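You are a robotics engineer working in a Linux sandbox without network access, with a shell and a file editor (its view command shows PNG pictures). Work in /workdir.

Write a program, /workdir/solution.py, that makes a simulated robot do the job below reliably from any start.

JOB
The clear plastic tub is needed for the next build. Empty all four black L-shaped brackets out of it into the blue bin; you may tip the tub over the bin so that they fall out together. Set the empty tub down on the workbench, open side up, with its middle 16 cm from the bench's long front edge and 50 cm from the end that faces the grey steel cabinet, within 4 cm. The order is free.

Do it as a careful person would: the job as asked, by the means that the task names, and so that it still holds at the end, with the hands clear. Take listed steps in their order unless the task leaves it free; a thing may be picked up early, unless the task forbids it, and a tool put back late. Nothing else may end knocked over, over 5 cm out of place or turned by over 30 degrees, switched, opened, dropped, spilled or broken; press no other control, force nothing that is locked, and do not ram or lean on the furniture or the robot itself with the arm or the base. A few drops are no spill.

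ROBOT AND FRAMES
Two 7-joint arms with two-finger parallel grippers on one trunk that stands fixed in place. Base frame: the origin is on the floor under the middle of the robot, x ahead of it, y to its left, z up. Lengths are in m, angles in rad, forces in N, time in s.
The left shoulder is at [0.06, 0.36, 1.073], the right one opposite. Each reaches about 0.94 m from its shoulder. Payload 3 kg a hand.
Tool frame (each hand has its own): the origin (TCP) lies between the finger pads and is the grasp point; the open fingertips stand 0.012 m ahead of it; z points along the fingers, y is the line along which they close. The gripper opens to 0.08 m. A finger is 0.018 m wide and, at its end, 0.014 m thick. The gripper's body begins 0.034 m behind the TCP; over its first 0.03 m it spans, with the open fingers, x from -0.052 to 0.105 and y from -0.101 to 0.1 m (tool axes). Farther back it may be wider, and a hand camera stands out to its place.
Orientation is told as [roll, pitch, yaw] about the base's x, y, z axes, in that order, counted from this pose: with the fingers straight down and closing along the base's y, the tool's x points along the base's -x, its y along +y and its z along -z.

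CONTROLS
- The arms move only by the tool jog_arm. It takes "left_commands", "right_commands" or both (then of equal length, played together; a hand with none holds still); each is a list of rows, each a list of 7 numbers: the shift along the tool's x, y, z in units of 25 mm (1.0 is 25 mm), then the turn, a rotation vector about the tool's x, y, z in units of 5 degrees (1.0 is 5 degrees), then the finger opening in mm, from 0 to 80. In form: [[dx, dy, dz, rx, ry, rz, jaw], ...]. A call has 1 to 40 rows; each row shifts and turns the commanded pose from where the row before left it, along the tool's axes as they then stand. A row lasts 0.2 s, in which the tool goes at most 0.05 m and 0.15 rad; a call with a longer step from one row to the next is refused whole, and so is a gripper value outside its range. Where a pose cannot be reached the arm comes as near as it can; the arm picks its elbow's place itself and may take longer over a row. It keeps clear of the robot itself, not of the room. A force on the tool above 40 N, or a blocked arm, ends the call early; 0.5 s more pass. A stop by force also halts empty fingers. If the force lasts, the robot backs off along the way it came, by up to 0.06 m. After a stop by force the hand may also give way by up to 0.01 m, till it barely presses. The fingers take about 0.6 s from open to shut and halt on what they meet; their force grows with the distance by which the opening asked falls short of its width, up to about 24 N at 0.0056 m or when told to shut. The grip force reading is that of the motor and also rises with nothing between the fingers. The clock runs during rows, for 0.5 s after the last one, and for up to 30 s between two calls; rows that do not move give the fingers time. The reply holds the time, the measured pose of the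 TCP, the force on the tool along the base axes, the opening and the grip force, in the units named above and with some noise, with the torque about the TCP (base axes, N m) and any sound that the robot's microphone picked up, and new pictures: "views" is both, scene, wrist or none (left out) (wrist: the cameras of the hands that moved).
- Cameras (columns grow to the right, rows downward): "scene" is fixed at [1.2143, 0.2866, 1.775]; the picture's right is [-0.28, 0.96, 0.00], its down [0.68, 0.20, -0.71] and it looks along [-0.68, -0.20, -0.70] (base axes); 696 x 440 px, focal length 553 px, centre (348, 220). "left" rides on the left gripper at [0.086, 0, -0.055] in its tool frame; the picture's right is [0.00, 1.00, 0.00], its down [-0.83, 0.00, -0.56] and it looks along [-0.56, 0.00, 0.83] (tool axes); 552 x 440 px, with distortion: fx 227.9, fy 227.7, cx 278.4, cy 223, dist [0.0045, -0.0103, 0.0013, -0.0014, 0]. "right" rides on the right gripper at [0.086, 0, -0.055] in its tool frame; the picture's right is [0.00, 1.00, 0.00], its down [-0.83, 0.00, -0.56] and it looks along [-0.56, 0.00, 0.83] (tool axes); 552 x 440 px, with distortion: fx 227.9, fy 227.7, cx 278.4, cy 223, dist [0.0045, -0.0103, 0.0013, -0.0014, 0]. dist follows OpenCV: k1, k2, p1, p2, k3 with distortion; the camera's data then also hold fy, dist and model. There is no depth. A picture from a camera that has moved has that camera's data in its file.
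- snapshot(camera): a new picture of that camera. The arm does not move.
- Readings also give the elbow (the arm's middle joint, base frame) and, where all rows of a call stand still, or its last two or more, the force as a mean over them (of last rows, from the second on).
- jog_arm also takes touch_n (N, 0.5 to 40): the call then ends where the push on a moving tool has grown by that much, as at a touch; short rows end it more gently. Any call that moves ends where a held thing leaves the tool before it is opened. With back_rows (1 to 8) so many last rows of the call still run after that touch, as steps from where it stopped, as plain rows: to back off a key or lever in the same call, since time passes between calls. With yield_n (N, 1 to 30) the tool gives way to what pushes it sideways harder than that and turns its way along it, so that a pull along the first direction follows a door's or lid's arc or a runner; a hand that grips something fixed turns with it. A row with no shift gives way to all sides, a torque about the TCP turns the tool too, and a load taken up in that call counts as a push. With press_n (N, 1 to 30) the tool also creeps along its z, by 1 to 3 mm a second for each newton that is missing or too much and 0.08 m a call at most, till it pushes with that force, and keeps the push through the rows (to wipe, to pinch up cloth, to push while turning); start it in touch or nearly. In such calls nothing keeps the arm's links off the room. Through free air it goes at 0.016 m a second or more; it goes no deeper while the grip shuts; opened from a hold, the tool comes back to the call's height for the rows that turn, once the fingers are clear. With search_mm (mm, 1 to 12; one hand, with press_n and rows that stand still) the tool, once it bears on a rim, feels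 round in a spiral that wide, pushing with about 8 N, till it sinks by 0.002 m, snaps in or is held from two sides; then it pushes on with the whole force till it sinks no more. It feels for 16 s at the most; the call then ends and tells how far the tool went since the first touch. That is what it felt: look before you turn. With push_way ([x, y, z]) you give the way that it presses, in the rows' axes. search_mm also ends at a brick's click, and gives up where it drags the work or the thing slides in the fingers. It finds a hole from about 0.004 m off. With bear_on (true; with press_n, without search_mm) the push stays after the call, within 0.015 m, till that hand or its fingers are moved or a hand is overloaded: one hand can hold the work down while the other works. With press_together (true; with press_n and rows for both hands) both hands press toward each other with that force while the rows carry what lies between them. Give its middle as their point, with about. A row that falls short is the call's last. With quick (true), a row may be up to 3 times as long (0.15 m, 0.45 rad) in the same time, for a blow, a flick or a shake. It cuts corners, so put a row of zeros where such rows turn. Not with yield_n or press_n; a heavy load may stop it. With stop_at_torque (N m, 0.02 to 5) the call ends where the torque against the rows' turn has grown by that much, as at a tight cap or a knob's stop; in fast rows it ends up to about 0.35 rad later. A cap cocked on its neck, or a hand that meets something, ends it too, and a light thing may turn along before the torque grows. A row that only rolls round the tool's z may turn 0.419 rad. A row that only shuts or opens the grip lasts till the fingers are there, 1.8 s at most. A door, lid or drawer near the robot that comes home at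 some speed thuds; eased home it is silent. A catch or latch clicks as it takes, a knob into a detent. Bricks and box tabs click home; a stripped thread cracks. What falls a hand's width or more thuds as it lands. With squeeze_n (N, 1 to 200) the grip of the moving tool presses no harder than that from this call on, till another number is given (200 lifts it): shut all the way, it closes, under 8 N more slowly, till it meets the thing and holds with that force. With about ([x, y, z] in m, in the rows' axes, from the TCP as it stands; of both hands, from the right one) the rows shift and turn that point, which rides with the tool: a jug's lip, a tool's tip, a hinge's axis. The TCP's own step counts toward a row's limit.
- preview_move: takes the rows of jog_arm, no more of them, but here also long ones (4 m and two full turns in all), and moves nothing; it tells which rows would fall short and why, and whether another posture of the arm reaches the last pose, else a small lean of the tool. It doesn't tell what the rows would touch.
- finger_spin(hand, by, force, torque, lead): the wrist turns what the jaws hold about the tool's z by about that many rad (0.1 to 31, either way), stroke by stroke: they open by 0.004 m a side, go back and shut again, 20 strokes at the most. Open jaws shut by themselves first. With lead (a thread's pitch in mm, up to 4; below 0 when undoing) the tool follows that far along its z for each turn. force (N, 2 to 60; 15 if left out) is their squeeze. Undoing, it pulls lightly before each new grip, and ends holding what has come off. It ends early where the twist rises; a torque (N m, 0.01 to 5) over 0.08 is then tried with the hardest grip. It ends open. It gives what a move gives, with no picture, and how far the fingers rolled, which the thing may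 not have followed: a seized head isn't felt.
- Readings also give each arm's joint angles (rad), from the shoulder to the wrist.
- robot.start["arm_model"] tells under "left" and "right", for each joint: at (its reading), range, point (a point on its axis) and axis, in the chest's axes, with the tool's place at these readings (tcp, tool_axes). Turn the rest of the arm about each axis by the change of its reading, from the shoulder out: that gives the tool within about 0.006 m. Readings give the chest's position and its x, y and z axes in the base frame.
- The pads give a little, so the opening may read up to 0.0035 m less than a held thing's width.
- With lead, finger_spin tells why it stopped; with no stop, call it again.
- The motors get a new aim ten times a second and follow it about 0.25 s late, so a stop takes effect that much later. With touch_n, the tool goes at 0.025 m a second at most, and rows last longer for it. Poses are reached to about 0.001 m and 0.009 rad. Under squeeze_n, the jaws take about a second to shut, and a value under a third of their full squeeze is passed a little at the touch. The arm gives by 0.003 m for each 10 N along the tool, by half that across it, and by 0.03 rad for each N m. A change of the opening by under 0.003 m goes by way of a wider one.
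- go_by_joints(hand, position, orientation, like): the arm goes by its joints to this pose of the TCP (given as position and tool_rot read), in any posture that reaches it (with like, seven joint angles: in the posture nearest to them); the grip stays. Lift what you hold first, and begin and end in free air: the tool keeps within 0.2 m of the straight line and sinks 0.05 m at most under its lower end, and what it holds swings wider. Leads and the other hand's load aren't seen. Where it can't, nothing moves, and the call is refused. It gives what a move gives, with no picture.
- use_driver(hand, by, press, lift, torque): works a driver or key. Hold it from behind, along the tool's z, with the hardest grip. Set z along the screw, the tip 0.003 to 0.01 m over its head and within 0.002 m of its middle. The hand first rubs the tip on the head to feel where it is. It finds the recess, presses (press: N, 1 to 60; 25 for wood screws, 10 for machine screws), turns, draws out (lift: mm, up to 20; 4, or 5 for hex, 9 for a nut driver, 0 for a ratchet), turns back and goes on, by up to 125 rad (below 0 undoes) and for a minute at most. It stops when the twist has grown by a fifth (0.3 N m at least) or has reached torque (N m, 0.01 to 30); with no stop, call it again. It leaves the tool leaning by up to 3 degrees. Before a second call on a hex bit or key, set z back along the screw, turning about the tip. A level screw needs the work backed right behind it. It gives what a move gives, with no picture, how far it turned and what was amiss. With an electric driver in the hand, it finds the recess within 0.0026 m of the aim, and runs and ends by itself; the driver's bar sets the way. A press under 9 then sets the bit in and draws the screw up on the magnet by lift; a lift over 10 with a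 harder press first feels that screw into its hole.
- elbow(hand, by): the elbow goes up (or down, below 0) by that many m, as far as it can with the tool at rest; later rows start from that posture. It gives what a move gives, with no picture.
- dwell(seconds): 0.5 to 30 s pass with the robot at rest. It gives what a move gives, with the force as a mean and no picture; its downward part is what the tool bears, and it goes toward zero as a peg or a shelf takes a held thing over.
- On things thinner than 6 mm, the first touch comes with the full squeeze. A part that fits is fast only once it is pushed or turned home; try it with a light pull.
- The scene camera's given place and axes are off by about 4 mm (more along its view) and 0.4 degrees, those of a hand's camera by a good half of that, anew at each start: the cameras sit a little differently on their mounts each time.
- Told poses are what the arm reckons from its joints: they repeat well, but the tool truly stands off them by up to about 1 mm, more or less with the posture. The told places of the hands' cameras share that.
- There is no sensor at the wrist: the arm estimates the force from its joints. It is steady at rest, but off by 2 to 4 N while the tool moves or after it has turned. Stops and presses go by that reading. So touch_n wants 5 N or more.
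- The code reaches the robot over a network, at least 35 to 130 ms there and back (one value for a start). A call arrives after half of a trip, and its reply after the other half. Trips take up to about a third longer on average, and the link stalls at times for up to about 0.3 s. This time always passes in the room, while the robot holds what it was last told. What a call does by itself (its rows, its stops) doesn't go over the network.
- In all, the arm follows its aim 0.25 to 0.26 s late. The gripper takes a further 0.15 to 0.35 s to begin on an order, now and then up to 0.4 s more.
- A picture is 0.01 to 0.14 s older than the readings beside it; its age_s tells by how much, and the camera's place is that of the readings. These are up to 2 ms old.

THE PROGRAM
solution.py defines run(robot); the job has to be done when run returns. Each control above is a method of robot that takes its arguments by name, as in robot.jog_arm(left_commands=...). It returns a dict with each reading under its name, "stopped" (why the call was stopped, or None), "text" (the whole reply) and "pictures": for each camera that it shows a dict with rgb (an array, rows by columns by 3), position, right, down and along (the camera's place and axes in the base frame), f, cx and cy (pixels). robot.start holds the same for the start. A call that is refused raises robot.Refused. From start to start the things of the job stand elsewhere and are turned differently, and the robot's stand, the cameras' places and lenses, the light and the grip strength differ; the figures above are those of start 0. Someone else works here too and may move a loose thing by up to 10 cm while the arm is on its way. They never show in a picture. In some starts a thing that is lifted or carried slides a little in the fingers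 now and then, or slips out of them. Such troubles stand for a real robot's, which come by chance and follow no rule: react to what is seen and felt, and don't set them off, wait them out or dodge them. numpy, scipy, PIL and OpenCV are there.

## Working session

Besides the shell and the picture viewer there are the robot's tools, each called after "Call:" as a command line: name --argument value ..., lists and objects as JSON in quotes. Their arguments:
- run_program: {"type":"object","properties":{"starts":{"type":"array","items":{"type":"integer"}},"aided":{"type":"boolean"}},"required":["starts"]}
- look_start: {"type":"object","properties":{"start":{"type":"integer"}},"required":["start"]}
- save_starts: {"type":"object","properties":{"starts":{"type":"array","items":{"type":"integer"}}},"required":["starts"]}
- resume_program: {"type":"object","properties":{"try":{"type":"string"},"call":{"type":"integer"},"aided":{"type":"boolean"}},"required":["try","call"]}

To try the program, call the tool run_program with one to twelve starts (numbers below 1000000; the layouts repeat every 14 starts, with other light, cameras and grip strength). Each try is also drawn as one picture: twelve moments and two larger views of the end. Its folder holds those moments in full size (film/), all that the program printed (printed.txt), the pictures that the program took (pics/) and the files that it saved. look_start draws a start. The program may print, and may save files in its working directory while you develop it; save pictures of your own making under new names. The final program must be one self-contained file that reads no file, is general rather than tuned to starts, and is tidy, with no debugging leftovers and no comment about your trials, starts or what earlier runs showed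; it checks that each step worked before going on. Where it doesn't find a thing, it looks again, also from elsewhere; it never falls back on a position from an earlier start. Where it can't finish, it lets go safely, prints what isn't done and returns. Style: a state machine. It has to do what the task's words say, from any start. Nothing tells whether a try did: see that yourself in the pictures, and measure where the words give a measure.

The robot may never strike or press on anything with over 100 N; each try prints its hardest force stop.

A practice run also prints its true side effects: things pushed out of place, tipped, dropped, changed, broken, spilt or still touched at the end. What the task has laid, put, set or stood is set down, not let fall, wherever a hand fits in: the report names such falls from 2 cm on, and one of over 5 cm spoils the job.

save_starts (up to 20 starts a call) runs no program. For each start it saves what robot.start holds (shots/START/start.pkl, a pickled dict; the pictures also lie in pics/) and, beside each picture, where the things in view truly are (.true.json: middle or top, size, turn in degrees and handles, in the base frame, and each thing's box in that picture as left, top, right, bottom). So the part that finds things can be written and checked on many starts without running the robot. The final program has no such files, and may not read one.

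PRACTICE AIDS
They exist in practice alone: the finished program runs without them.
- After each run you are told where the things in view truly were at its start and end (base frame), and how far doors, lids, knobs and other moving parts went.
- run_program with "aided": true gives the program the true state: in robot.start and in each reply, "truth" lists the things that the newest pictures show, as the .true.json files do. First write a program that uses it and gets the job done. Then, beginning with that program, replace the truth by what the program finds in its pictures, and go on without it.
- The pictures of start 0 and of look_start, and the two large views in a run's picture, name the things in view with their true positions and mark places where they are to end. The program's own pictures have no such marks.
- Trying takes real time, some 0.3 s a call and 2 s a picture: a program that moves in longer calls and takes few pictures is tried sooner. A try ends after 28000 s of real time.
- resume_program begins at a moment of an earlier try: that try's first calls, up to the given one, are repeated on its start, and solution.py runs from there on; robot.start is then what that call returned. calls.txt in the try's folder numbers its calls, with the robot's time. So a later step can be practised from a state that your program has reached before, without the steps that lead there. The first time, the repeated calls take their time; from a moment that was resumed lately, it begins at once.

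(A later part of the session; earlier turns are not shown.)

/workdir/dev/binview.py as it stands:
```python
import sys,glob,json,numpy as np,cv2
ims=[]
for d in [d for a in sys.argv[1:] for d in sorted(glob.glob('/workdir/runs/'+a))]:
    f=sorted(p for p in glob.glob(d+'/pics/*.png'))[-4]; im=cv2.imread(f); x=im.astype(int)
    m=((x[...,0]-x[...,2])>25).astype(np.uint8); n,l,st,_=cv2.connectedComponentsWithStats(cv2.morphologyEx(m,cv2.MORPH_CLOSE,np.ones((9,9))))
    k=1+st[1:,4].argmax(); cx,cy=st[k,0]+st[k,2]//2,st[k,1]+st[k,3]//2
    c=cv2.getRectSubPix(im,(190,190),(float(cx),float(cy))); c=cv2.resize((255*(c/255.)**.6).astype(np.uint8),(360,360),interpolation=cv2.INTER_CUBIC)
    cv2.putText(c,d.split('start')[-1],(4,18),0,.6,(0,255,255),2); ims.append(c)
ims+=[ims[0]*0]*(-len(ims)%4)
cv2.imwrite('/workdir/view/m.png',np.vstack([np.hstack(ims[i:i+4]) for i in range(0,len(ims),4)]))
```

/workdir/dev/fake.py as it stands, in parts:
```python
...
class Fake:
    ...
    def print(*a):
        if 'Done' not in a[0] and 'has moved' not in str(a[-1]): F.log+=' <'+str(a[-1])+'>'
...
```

View /workdir/view/m.png

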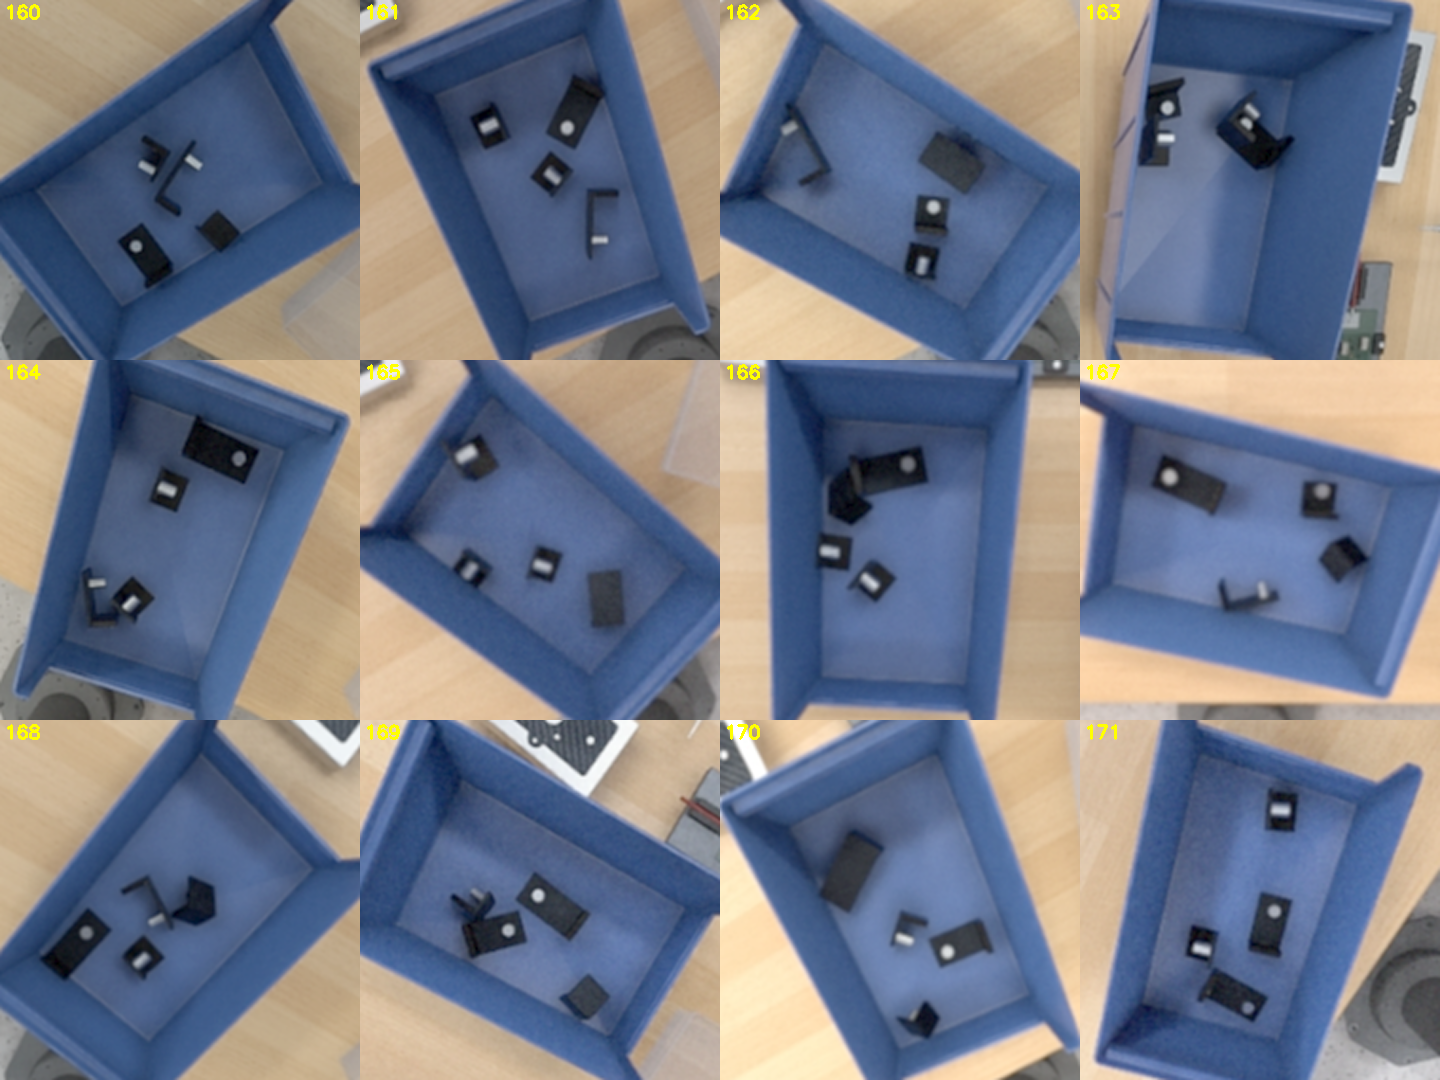

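View /workdir/runs/049_start167/film.png

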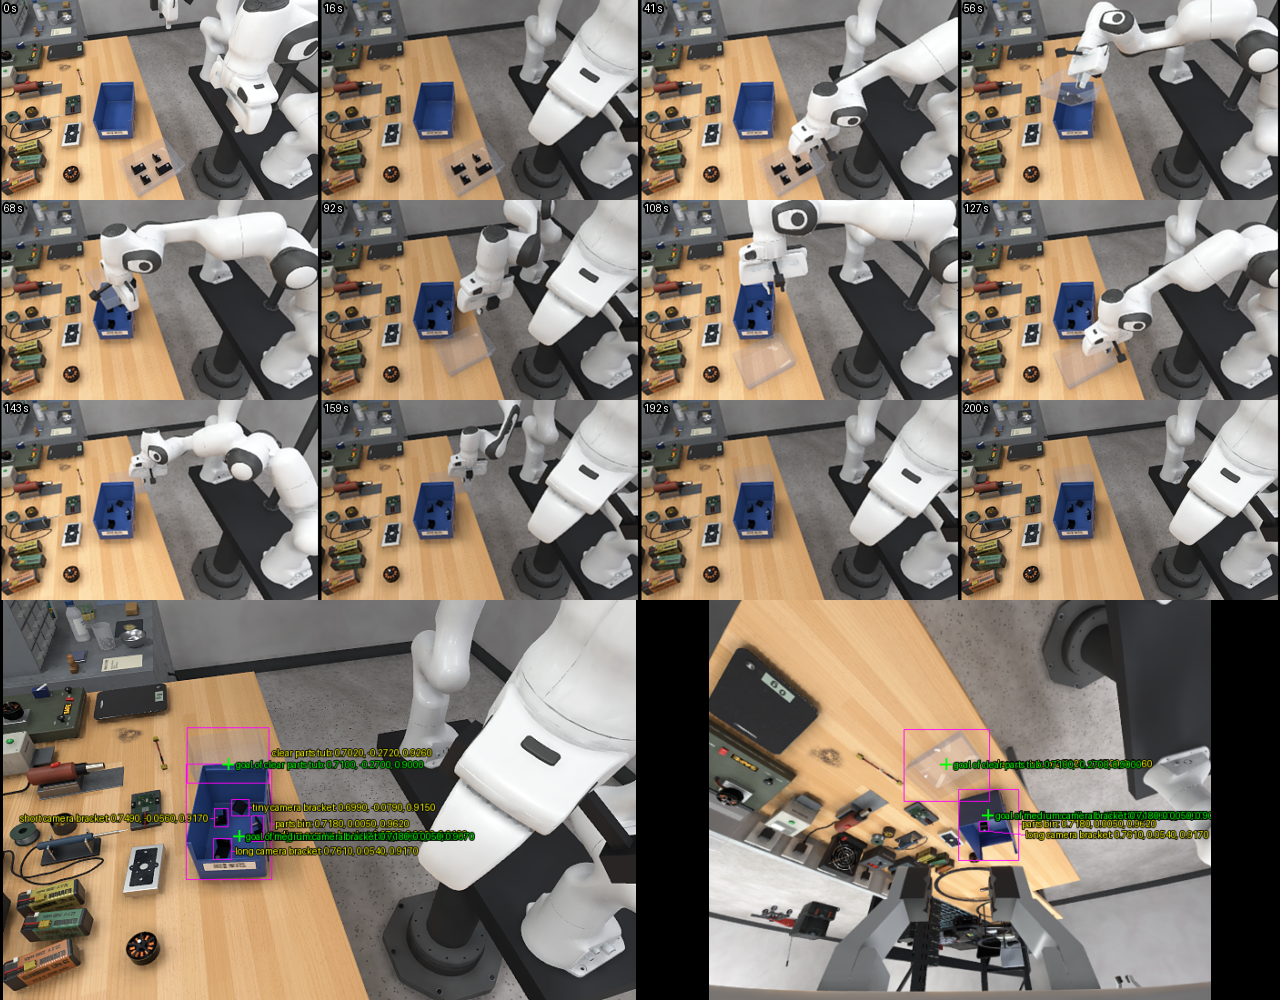

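```bash
cd /workdir; python3 - <<'E'
import glob,cv2,numpy as np
f=sorted(glob.glob('runs/049_start163/pics/*.png'))[-4]; im=cv2.imread(f); x=im.astype(int)
m=((x[...,0]-x[...,2])>25).astype(np.uint8); n,l,st,_=cv2.connectedComponentsWithStats(cv2.morphologyEx(m,cv2.MORPH_CLOSE,np.ones((9,9))))
k=1+st[1:,4].argmax(); cx,cy=st[k,0]+st[k,2]//2,st[k,1]+st[k,3]//2
c=cv2.getRectSubPix(im,(110,80),(float(cx-30),float(cy-30))); c=cv2.resize((255*(c/255.)**.45).astype(np.uint8),(880,640),interpolation=cv2.INTER_CUBIC)
cv2.imwrite('view/z163.png',c)
E
```

```text
(no output)
```

View /workdir/view/z163.png

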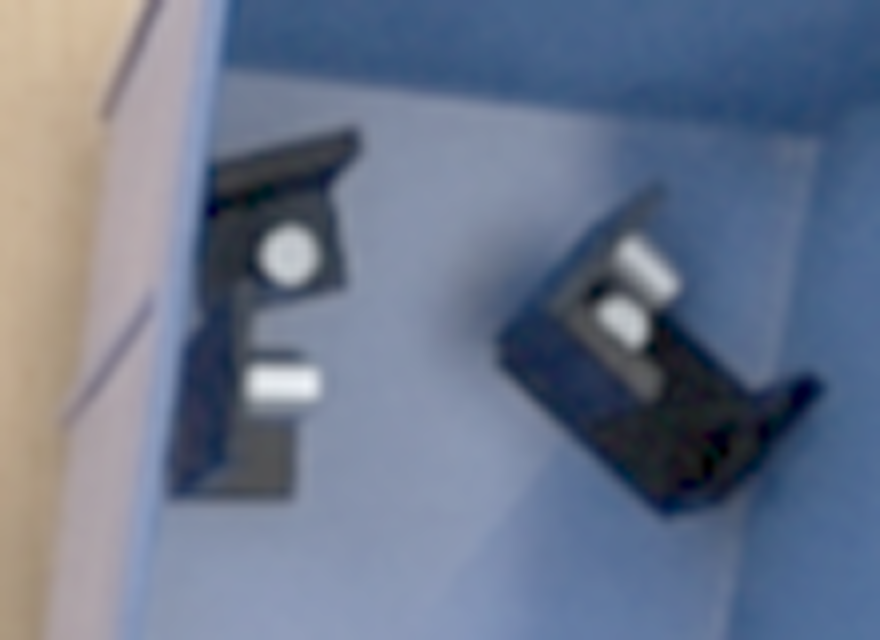

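Call:
run_program --starts '[172,173,174,175,176,177,178,179,180,181,182,183]'

```text
start 172: the program ran to its end; ended at 121 s after 66 calls; force stops 0; side effects: none; picture: runs/050_start172/film.png
truly, at the start (base frame, m): short camera bracket middle [0.681, 0.244, 0.917], turned 99.0 degrees; parts bin middle [0.728, 0.074, 0.962], turned 90.0 degrees; long camera bracket middle [0.669, 0.323, 0.917], turned 99.0 degrees; tiny camera bracket middle [0.617, 0.315, 0.917], turned 99.0 degrees; medium camera bracket middle [0.629, 0.236, 0.917], turned 99.0 degrees; clear parts tub middle [0.65, 0.28, 0.926], turned 99.0 degrees; workbench front strip top [0.69, 0.07, 0.9], turned -90.0 degrees
truly, at the end (base frame, m): short camera bracket middle [0.778, 0.079, 0.921], turned 133.0 degrees; parts bin middle [0.728, 0.074, 0.962], turned 90.0 degrees; long camera bracket middle [0.69, 0.081, 0.917], turned -83.0 degrees; tiny camera bracket middle [0.811, 0.105, 0.916], turned -49.0 degrees; medium camera bracket middle [0.799, 0.065, 0.917], turned -52.0 degrees; clear parts tub middle [0.707, -0.268, 0.926], turned 180.0 degrees; workbench front strip top [0.69, 0.07, 0.9], turned -90.0 degrees
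truly, parts that move: bench scale tare button slides from 0 (shut) to 2 (open) mm: -0 at the start, -0 to -0 on the way, -0 at the end; shrink sleeve slides from -12 (shut) to 76 (open) mm: -0 at the start, -0 to -0 on the way, -0 at the end
Done: the tub is emptied into the bin and stands at its place; no bracket shows on the bench.

start 173: the program ran to its end; ended at 178 s after 104 calls; force stops 0; side effects: none; picture: runs/050_start173/film.png
truly, at the start (base frame, m): short camera bracket middle [0.609, 0.196, 0.917], turned 0.0 degrees; parts bin middle [0.708, 0.013, 0.962], turned -104.0 degrees; long camera bracket middle [0.689, 0.196, 0.917], turned 0.0 degrees; tiny camera bracket middle [0.689, 0.248, 0.917], turned 0.0 degrees; medium camera bracket middle [0.609, 0.248, 0.917], turned 0.0 degrees; clear parts tub middle [0.649, 0.221, 0.926], turned 0.0 degrees; workbench front strip top [0.69, 0.07, 0.9], turned -90.0 degrees
truly, at the end (base frame, m): short camera bracket middle [0.639, 0.057, 0.919], turned 138.0 degrees; parts bin middle [0.708, 0.013, 0.962], turned -104.0 degrees; tiny camera bracket middle [0.664, 0.034, 0.919], turned -141.0 degrees; medium camera bracket middle [0.779, -0.042, 0.917], turned 116.0 degrees; clear parts tub middle [0.706, -0.271, 0.926], turned 0.0 degrees; workbench front strip top [0.69, 0.07, 0.9], turned -90.0 degrees
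truly, parts that move: bench scale tare button slides from 0 (shut) to 2 (open) mm: -0 at the start, -0 to -0 on the way, -0 at the end; shrink sleeve slides from -12 (shut) to 76 (open) mm: -0 at the start, -0 to -0 on the way, -0 at the end; outer jig screw turns from 0 (shut) to 612 (open) degrees: 0 at the start, 0 to 0 on the way, 0 at the end
Trouble: the right hand lost its hold
Trouble: the right hand lost its hold
Done: the tub is emptied into the bin and stands at its place; no bracket shows on the bench.

start 174: the program ran to its end; ended at 91 s after 47 calls; force stops 0; side effects: none; picture: runs/050_start174/film.png
truly, at the start (base frame, m): short camera bracket middle [0.696, 0.298, 0.917], turned 2.0 degrees; parts bin middle [0.684, 0.015, 0.962], turned 63.0 degrees; long camera bracket middle [0.776, 0.3, 0.917], turned 2.0 degrees; tiny camera bracket middle [0.774, 0.352, 0.917], turned 2.0 degrees; medium camera bracket middle [0.694, 0.35, 0.917], turned 2.0 degrees; clear parts tub middle [0.735, 0.324, 0.926], turned 2.0 degrees; workbench front strip top [0.69, 0.12, 0.9], turned -90.0 degrees
truly, at the end (base frame, m): short camera bracket middle [0.59, 0.027, 0.917], turned 123.0 degrees; parts bin middle [0.684, 0.015, 0.962], turned 63.0 degrees; long camera bracket middle [0.604, 0.033, 0.924], turned 172.0 degrees; tiny camera bracket middle [0.686, -0.024, 0.925], turned -115.0 degrees; medium camera bracket middle [0.673, -0.024, 0.917], turned -17.0 degrees; clear parts tub middle [0.699, -0.221, 0.926], turned -15.0 degrees; workbench front strip top [0.69, 0.12, 0.9], turned -90.0 degrees
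truly, parts that move: bench scale tare button slides from 0 (shut) to 2 (open) mm: -0 at the start, -0 to -0 on the way, -0 at the end; near jig screw turns from 0 (shut) to 612 (open) degrees: 0 at the start, 0 to 0 on the way, 0 at the end; shrink sleeve slides from -12 (shut) to 76 (open) mm: -0 at the start, -0 to -0 on the way, -0 at the end
Done: the tub is emptied into the bin and stands at its place; no bracket shows on the bench.

start 175: the program ran to its end; ended at 123 s after 66 calls; force stops 0; side effects: none; picture: runs/050_start175/film.png
truly, at the start (base frame, m): short camera bracket middle [0.666, 0.307, 0.917], turned -54.0 degrees; parts bin middle [0.75, 0.01, 0.962], turned -100.0 degrees; long camera bracket middle [0.714, 0.243, 0.917], turned -54.0 degrees; tiny camera bracket middle [0.755, 0.274, 0.917], turned -54.0 degrees; medium camera bracket middle [0.708, 0.338, 0.917], turned -54.0 degrees; clear parts tub middle [0.71, 0.29, 0.926], turned -54.0 degrees; workbench front strip top [0.74, 0.12, 0.9], turned -90.0 degrees
truly, at the end (base frame, m): short camera bracket middle [0.807, -0.015, 0.921], turned 23.0 degrees; parts bin middle [0.751, 0.01, 0.962], turned -100.0 degrees; long camera bracket middle [0.808, 0.006, 0.917], turned -20.0 degrees; tiny camera bracket middle [0.703, -0.03, 0.919], turned 171.0 degrees; medium camera bracket middle [0.773, 0.062, 0.929], turned 72.0 degrees; clear parts tub middle [0.755, -0.221, 0.926], turned 0.0 degrees; workbench front strip top [0.74, 0.12, 0.9], turned -90.0 degrees
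truly, parts that move: bench scale tare button slides from 0 (shut) to 2 (open) mm: -0 at the start, -0 to -0 on the way, -0 at the end; shrink sleeve slides from -12 (shut) to 76 (open) mm: -0 at the start, -0 to -0 on the way, -0 at the end
Done: the tub is emptied into the bin and stands at its place; no bracket shows on the bench.

start 176: the program ran to its end; ended at 121 s after 64 calls; force stops 0; side effects: none; picture: runs/050_start176/film.png
truly, at the start (base frame, m): short camera bracket middle [0.719, 0.304, 0.917], turned -148.0 degrees; parts bin middle [0.696, -0.007, 0.962], turned 119.0 degrees; long camera bracket middle [0.651, 0.262, 0.917], turned -148.0 degrees; tiny camera bracket middle [0.678, 0.218, 0.917], turned -148.0 degrees; medium camera bracket middle [0.746, 0.26, 0.917], turned -148.0 degrees; clear parts tub middle [0.698, 0.262, 0.926], turned -148.0 degrees; workbench front strip top [0.69, 0.07, 0.9], turned -90.0 degrees
truly, at the end (base frame, m): parts bin middle [0.696, -0.007, 0.962], turned 119.0 degrees; long camera bracket middle [0.737, 0.057, 0.919], turned 18.0 degrees; tiny camera bracket middle [0.63, 0.004, 0.913], turned -151.0 degrees; medium camera bracket middle [0.661, 0.009, 0.913], turned -70.0 degrees; clear parts tub middle [0.71, -0.272, 0.926], turned -105.0 degrees; workbench front strip top [0.69, 0.07, 0.9], turned -90.0 degrees
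truly, parts that move: bench scale tare button slides from 0 (shut) to 2 (open) mm: -0 at the start, -0 to -0 on the way, -0 at the end; shrink sleeve slides from -12 (shut) to 76 (open) mm: -0 at the start, -0 to -0 on the way, -0 at the end
Done: the tub is emptied into the bin and stands at its place; no bracket shows on the bench.

start 177: the program ran to its end; ended at 114 s after 64 calls; force stops 0; side effects: none; picture: runs/050_start177/film.png
truly, at the start (base frame, m): short camera bracket middle [0.825, 0.246, 0.917], turned 86.0 degrees; parts bin middle [0.824, -0.029, 0.962], turned -7.0 degrees; long camera bracket middle [0.831, 0.326, 0.917], turned 86.0 degrees; tiny camera bracket middle [0.779, 0.33, 0.917], turned 86.0 degrees; medium camera bracket middle [0.773, 0.25, 0.917], turned 86.0 degrees; clear parts tub middle [0.803, 0.288, 0.926], turned 86.0 degrees; workbench front strip top [0.74, 0.07, 0.9], turned -90.0 degrees
truly, at the end (base frame, m): parts bin middle [0.824, -0.028, 0.962], turned -7.0 degrees; long camera bracket middle [0.792, 0.047, 0.938], turned -107.0 degrees; tiny camera bracket middle [0.781, 0.036, 0.919], turned -12.0 degrees; medium camera bracket middle [0.832, 0.029, 0.917], turned 172.0 degrees; clear parts tub middle [0.756, -0.27, 0.926], turned 0.0 degrees; workbench front strip top [0.74, 0.07, 0.9], turned -90.0 degrees
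truly, parts that move: bench scale tare button slides from 0 (shut) to 2 (open) mm: -0 at the start, -0 to -0 on the way, -0 at the end; shrink sleeve slides from -12 (shut) to 76 (open) mm: -0 at the start, -0 to -0 on the way, -0 at the end
Done: the tub is emptied into the bin and stands at its place; no bracket shows on the bench.

start 178: the program ran to its end; ended at 122 s after 66 calls; force stops 0; side effects: none; picture: runs/050_start178/film.png
truly, at the start (base frame, m): short camera bracket middle [0.624, 0.292, 0.917], turned 38.0 degrees; parts bin middle [0.649, 0.014, 0.962], turned -78.0 degrees; long camera bracket middle [0.687, 0.341, 0.917], turned 38.0 degrees; tiny camera bracket middle [0.655, 0.382, 0.917], turned 38.0 degrees; medium camera bracket middle [0.592, 0.333, 0.917], turned 38.0 degrees; clear parts tub middle [0.64, 0.336, 0.926], turned 38.0 degrees; workbench front strip top [0.69, 0.07, 0.9], turned -90.0 degrees
truly, at the end (base frame, m): short camera bracket middle [0.66, -0.015, 0.919], turned 56.0 degrees; parts bin middle [0.649, 0.014, 0.962], turned -78.0 degrees; long camera bracket middle [0.681, 0.036, 0.917], turned 55.0 degrees; tiny camera bracket middle [0.692, 0.072, 0.915], turned 76.0 degrees; medium camera bracket middle [0.564, 0.037, 0.919], turned 54.0 degrees; clear parts tub middle [0.708, -0.271, 0.926], turned 0.0 degrees; workbench front strip top [0.69, 0.07, 0.9], turned -90.0 degrees
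truly, parts that move: bench scale tare button slides from 0 (shut) to 2 (open) mm: -0 at the start, -0 to -0 on the way, -0 at the end; shrink sleeve slides from -12 (shut) to 76 (open) mm: -0 at the start, -0 to -0 on the way, -0 at the end; outer jig screw turns from 0 (shut) to 612 (open) degrees: 0 at the start, 0 to 0 on the way, 0 at the end
Done: the tub is emptied into the bin and stands at its place; no bracket shows on the bench.

start 179: the program ran to its end; ended at 117 s after 64 calls; force stops 0; side effects: none; picture: runs/050_start179/film.png
truly, at the start (base frame, m): short camera bracket middle [0.619, 0.169, 0.917], turned 15.0 degrees; parts bin middle [0.658, -0.03, 0.962], turned 111.0 degrees; long camera bracket middle [0.696, 0.189, 0.917], turned 15.0 degrees; tiny camera bracket middle [0.683, 0.239, 0.917], turned 15.0 degrees; medium camera bracket middle [0.606, 0.219, 0.917], turned 15.0 degrees; clear parts tub middle [0.651, 0.203, 0.926], turned 15.0 degrees; workbench front strip top [0.64, 0.07, 0.9], turned -90.0 degrees
truly, at the end (base frame, m): short camera bracket middle [0.652, 0.009, 0.913], turned -133.0 degrees; parts bin middle [0.658, -0.03, 0.962], turned 111.0 degrees; long camera bracket middle [0.717, -0.003, 0.919], turned -77.0 degrees; medium camera bracket middle [0.643, -0.086, 0.917], turned -141.0 degrees; clear parts tub middle [0.649, -0.261, 0.926], turned 45.0 degrees; workbench front strip top [0.64, 0.07, 0.9], turned -90.0 degrees
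truly, parts that move: bench scale tare button slides from 0 (shut) to 2 (open) mm: -0 at the start, -0 to -0 on the way, -0 at the end; near jig screw turns from 0 (shut) to 612 (open) degrees: 0 at the start, 0 to 0 on the way, 0 at the end; shrink sleeve slides from -12 (shut) to 76 (open) mm: -0 at the start, -0 to -0 on the way, -0 at the end
Done: the tub is emptied into the bin and stands at its place; no bracket shows on the bench.

start 180: the program ran to its end; ended at 151 s after 89 calls; force stops 0; side effects: none; picture: runs/050_start180/film.png
truly, at the start (base frame, m): short camera bracket middle [0.723, 0.231, 0.917], turned 36.0 degrees; parts bin middle [0.791, -0.03, 0.962], turned -93.0 degrees; long camera bracket middle [0.787, 0.278, 0.917], turned 36.0 degrees; tiny camera bracket middle [0.756, 0.32, 0.917], turned 36.0 degrees; medium camera bracket middle [0.692, 0.273, 0.917], turned 36.0 degrees; clear parts tub middle [0.74, 0.275, 0.926], turned 36.0 degrees; workbench front strip top [0.74, 0.07, 0.9], turned -90.0 degrees
truly, at the end (base frame, m): short camera bracket middle [0.757, -0.054, 0.917], turned -139.0 degrees; parts bin middle [0.791, -0.03, 0.962], turned -93.0 degrees; tiny camera bracket middle [0.801, 0.02, 0.917], turned 102.0 degrees; medium camera bracket middle [0.751, 0.001, 0.917], turned 161.0 degrees; clear parts tub middle [0.759, -0.272, 0.926], turned 75.0 degrees; workbench front strip top [0.74, 0.07, 0.9], turned -90.0 degrees
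truly, parts that move: bench scale tare button slides from 0 (shut) to 2 (open) mm: -0 at the start, -0 to -0 on the way, -0 at the end; near jig screw turns from 0 (shut) to 612 (open) degrees: 0 at the start, 0 to 0 on the way, 0 at the end; shrink sleeve slides from -12 (shut) to 76 (open) mm: -0 at the start, -0 to -0 on the way, -0 at the end
Trouble: the tub seems to have slid too far to be tipped
Done: the tub is emptied into the bin and stands at its place; no bracket shows on the bench.

start 181: the program ran to its end; ended at 149 s after 72 calls; force stops 0; side effects: none; picture: runs/050_start181/film.png
truly, at the start (base frame, m): short camera bracket middle [0.664, 0.327, 0.917], turned -163.0 degrees; parts bin middle [0.718, 0.005, 0.962], turned 167.0 degrees; long camera bracket middle [0.588, 0.304, 0.917], turned -163.0 degrees; tiny camera bracket middle [0.603, 0.254, 0.917], turned -163.0 degrees; medium camera bracket middle [0.679, 0.278, 0.917], turned -163.0 degrees; clear parts tub middle [0.633, 0.292, 0.926], turned -163.0 degrees; workbench front strip top [0.69, 0.07, 0.9], turned -90.0 degrees
truly, at the end (base frame, m): short camera bracket middle [0.738, -0.009, 0.919], turned 135.0 degrees; parts bin middle [0.718, 0.005, 0.962], turned 167.0 degrees; long camera bracket middle [0.693, -0.059, 0.917], turned -135.0 degrees; tiny camera bracket middle [0.655, -0.048, 0.917], turned 21.0 degrees; medium camera bracket middle [0.705, -0.077, 0.921], turned -63.0 degrees; clear parts tub middle [0.711, -0.265, 0.926], turned 75.0 degrees; workbench front strip top [0.69, 0.07, 0.9], turned -90.0 degrees
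truly, parts that move: bench scale tare button slides from 0 (shut) to 2 (open) mm: -0 at the start, -0 to -0 on the way, -0 at the end; shrink sleeve slides from -12 (shut) to 76 (open) mm: -0 at the start, -0 to -0 on the way, -0 at the end
Done: the tub is emptied into the bin and stands at its place; no bracket shows on the bench.

start 182: the program ran to its end; ended at 137 s after 72 calls; force stops 0; side effects: none; picture: runs/050_start182/film.png
truly, at the start (base frame, m): short camera bracket middle [0.692, 0.337, 0.917], turned -140.0 degrees; parts bin middle [0.713, 0.057, 0.962], turned 78.0 degrees; long camera bracket middle [0.631, 0.285, 0.917], turned -140.0 degrees; tiny camera bracket middle [0.665, 0.245, 0.917], turned -140.0 degrees; medium camera bracket middle [0.726, 0.297, 0.917], turned -140.0 degrees; clear parts tub middle [0.678, 0.292, 0.926], turned -140.0 degrees; workbench front strip top [0.69, 0.07, 0.9], turned -90.0 degrees
truly, at the end (base frame, m): parts bin middle [0.713, 0.056, 0.962], turned 78.0 degrees; long camera bracket middle [0.635, 0.032, 0.919], turned 162.0 degrees; medium camera bracket middle [0.762, 0.023, 0.917], turned 63.0 degrees; clear parts tub middle [0.708, -0.265, 0.926], turned -105.0 degrees
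truly, parts that move: bench scale tare button slides from 0 (shut) to 2 (open) mm: -0 at the start, -0 to -0 on the way, -0 at the end; shrink sleeve slides from -12 (shut) to 76 (open) mm: -0 at the start, -0 to -0 on the way, -0 at the end; outer jig screw turns from 0 (shut) to 612 (open) degrees: 0 at the start, 0 to 0 on the way, 0 at the end
Done: the tub is emptied into the bin and stands at its place; no bracket shows on the bench.

start 183: the program ran to its end; ended at 123 s after 64 calls; force stops 0; side effects: none; picture: runs/050_start183/film.png
truly, at the start (base frame, m): short camera bracket middle [0.733, 0.275, 0.917], turned 19.0 degrees; parts bin middle [0.829, -0.018, 0.962], turned 2.0 degrees; long camera bracket middle [0.809, 0.301, 0.917], turned 19.0 degrees; tiny camera bracket middle [0.792, 0.35, 0.917], turned 19.0 degrees; medium camera bracket middle [0.717, 0.325, 0.917], turned 19.0 degrees; clear parts tub middle [0.763, 0.312, 0.926], turned 19.0 degrees; workbench front strip top [0.74, 0.07, 0.9], turned -90.0 degrees
truly, at the end (base frame, m): short camera bracket middle [0.851, 0.016, 0.917], turned -54.0 degrees; parts bin middle [0.829, -0.018, 0.962], turned 2.0 degrees; long camera bracket middle [0.788, -0.001, 0.934], turned -158.0 degrees; tiny camera bracket middle [0.883, 0.055, 0.917], turned 4.0 degrees; clear parts tub middle [0.758, -0.268, 0.926], turned 0.0 degrees; workbench front strip top [0.74, 0.07, 0.9], turned -90.0 degrees
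truly, parts that move: bench scale tare button slides from 0 (shut) to 2 (open) mm: -0 at the start, -0 to -0 on the way, -0 at the end; shrink sleeve slides from -12 (shut) to 76 (open) mm: -0 at the start, -0 to -0 on the way, -0 at the end
Done: the tub is emptied into the bin and stands at its place; no bracket shows on the bench.
```

```bash
cd /workdir/dev; python3 binview.py '050_*'; python3 - <<'E'
import numpy as np
d={160:(.704,-.218,.69,.12),161:(.757,-.221,.74,.12),162:(.706,-.262,.69,.07),163:(.755,-.271,.74,.07),164:(.71,-.273,.69,.07),165:(.646,-.262,.64,.07),166:(.758,-.269,.74,.07),167:(.702,-.272,.69,.07),168:(.707,-.272,.69,.07),169:(.754,-.267,.74,.07),170:(.651,-.269,.64,.07),171:(.659,-.315,.64,.02),
172:(.707,-.268,.69,.07),173:(.706,-.271,.69,.07),174:(.699,-.221,.69,.12),175:(.755,-.221,.74,.12),176:(.71,-.272,.69,.07),177:(.756,-.27,.74,.07),178:(.708,-.271,.69,.07),179:(.649,-.261,.64,.07),180:(.759,-.272,.74,.07),181:(.711,-.265,.69,.07),182:(.708,-.265,.69,.07),183:(.758,-.268,.74,.07)}
print({k:round(1000*float(np.hypot(a-x-.02,b-y+.34))) for k,(a,b,x,y) in d.items()})
E
```

```text
{160: 6, 161: 3, 162: 9, 163: 5, 164: 3, 165: 16, 166: 2, 167: 8, 168: 4, 169: 7, 170: 9, 171: 5, 172: 4, 173: 4, 174: 11, 175: 5, 176: 2, 177: 4, 178: 2, 179: 14, 180: 2, 181: 5, 182: 5, 183: 3}
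```

View /workdir/view/m.png

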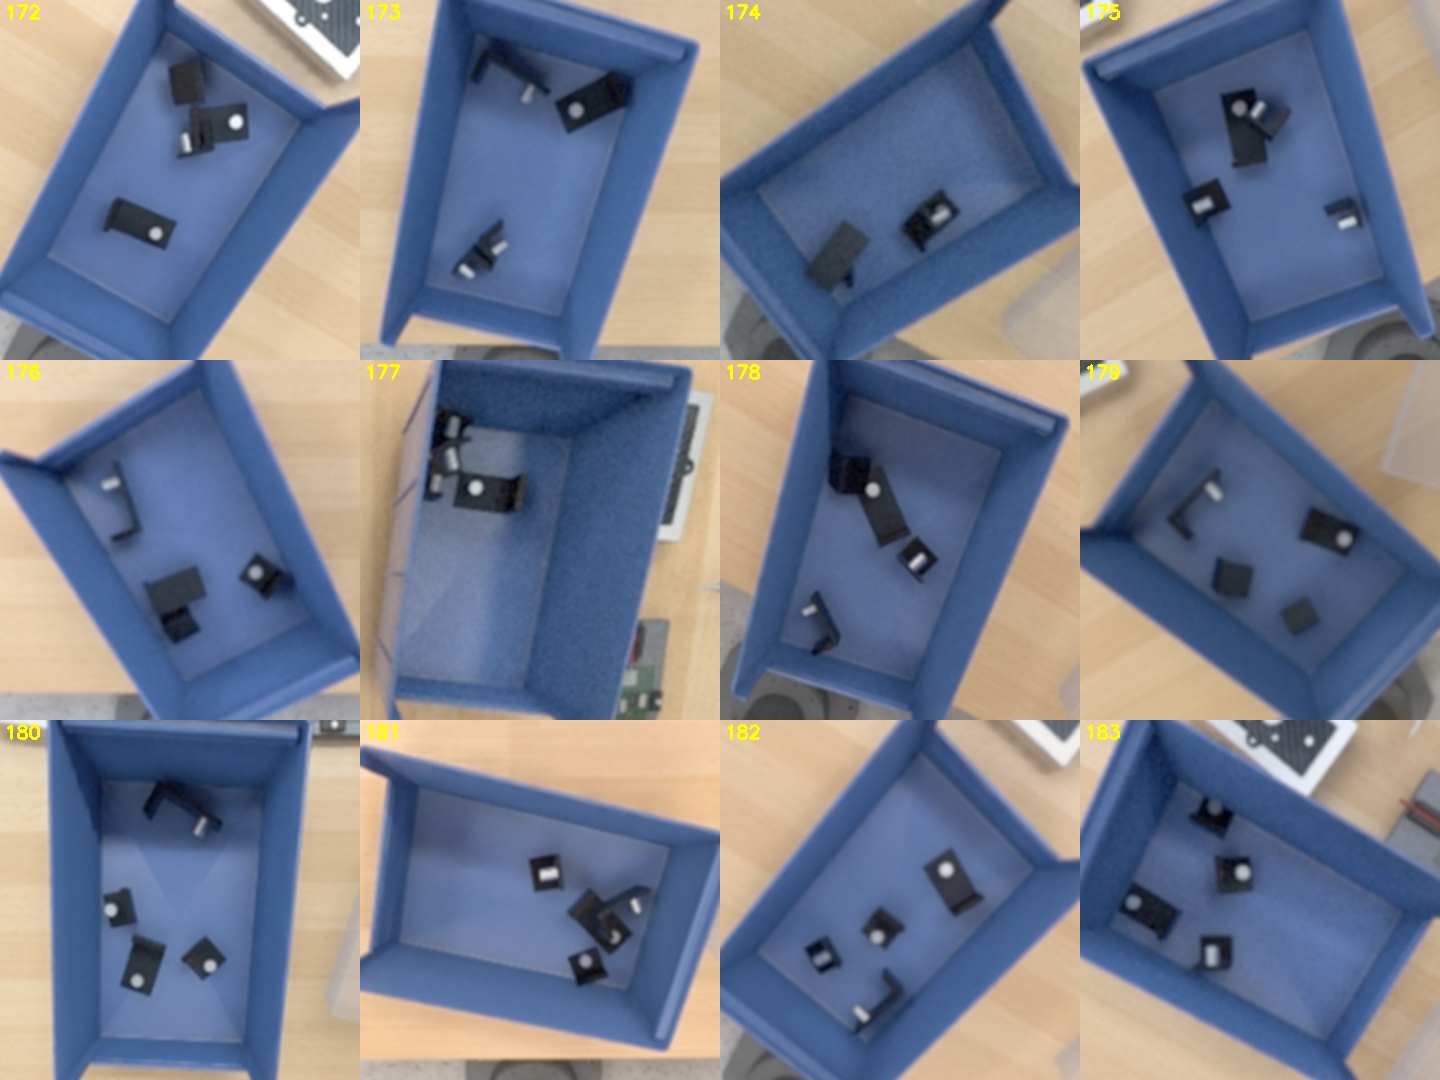

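View /workdir/runs/050_start173/film.png

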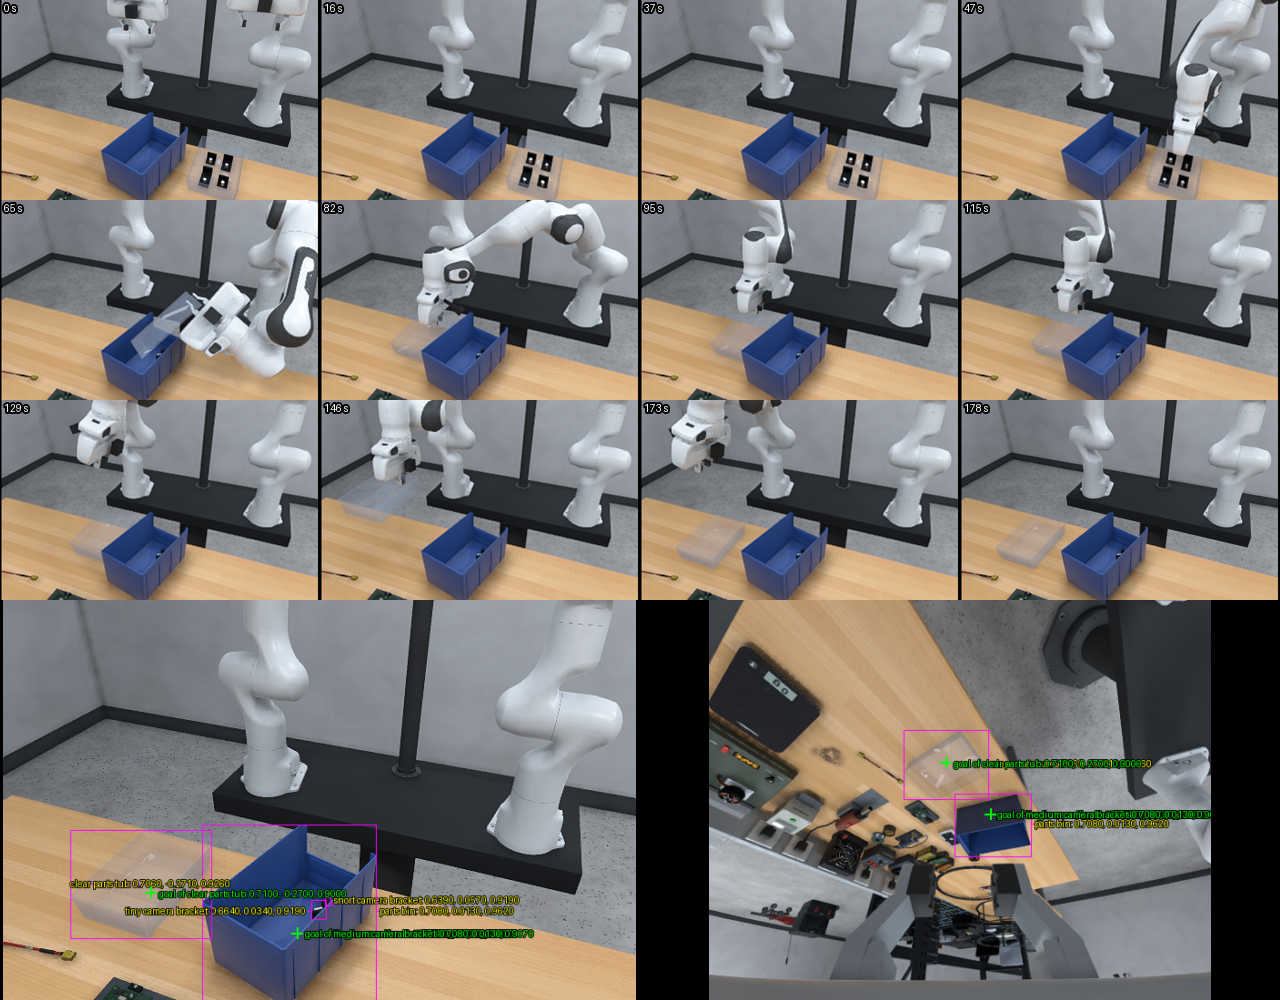

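View /workdir/runs/050_start180/film.png

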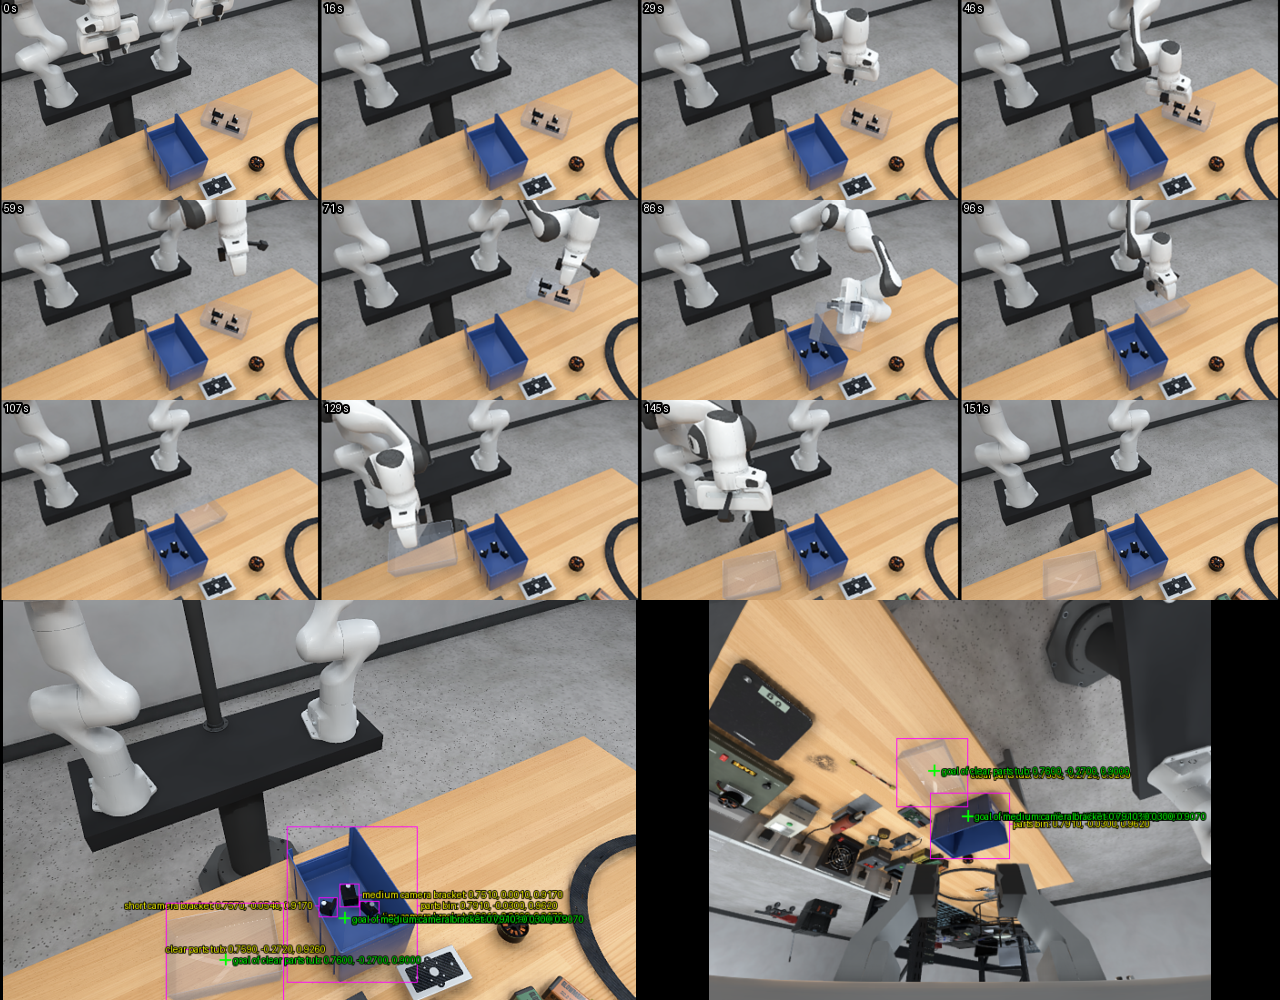

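```bash
cd /workdir/dev; python3 binview.py '042_*' '045_*'; python3 - <<'E'
import cv2,glob,numpy as np
im=cv2.imread('/workdir/view/m.png'); cv2.imwrite('/workdir/view/m.png',cv2.resize(im,None,fx=.75,fy=.75,interpolation=cv2.INTER_AREA))
fs=sorted(glob.glob('/workdir/runs/050_start180/pics/*left.png')); print([f.split('/')[-1] for f in fs])
ims=[]
for f in fs[:9]:
    a=cv2.imread(f); a=cv2.resize(a,None,fx=.8,fy=.8); cv2.putText(a,f.split('/')[-1],(4,18),0,.6,(0,255,255),2); ims.append(a)
cv2.imwrite('/workdir/view/s180.png',np.vstack([np.hstack(ims[i:i+3]) for i in (0,3,6)]))
E
sed -n 8,30p ../runs/050_start180/calls.txt | tr '\n' ';'; cmp ../solution.py bak/solution_v6.py && echo "solution.py is the tested file"
```

```text
['000_left.png', '010_left.png', '017_left.png', '019_left.png', '022_left.png', '024_left.png', '026_left.png', '030_left.png', '031_left.png', '041_left.png', '047_left.png', '050_left.png', '052_left.png', '054_left.png', '057_left.png', '060_left.png', '078_left.png', '109_left.png']
8 20.3 s snapshot;9 20.4 s snapshot;10 22.6 s preview_move;11 22.6 s snapshot;12 28.8 s jog_arm;13 28.9 s snapshot;14 30.7 s jog_arm;15 30.7 s snapshot;16 33.9 s jog_arm;17 34.0 s snapshot;18 35.3 s jog_arm;19 35.4 s snapshot;20 37.6 s jog_arm;21 37.6 s snapshot;22 37.9 s preview_move;23 41.2 s jog_arm;24 41.3 s snapshot;25 41.4 s snapshot;26 44.8 s jog_arm;27 46.5 s jog_arm;28 50.5 s jog_arm;29 51.6 s jog_arm;30 53.8 s jog_arm;solution.py is the tested fileTraceback (most recent call last):
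  File "/workdir/dev/binview.py", line 6, in <module>
    k=1+st[1:,4].argmax(); cx,cy=st[k,0]+st[k,2]//2,st[k,1]+st[k,3]//2
        ~~~~~~~~~~~~~~~^^
ValueError: attempt to get argmax of an empty sequence
```

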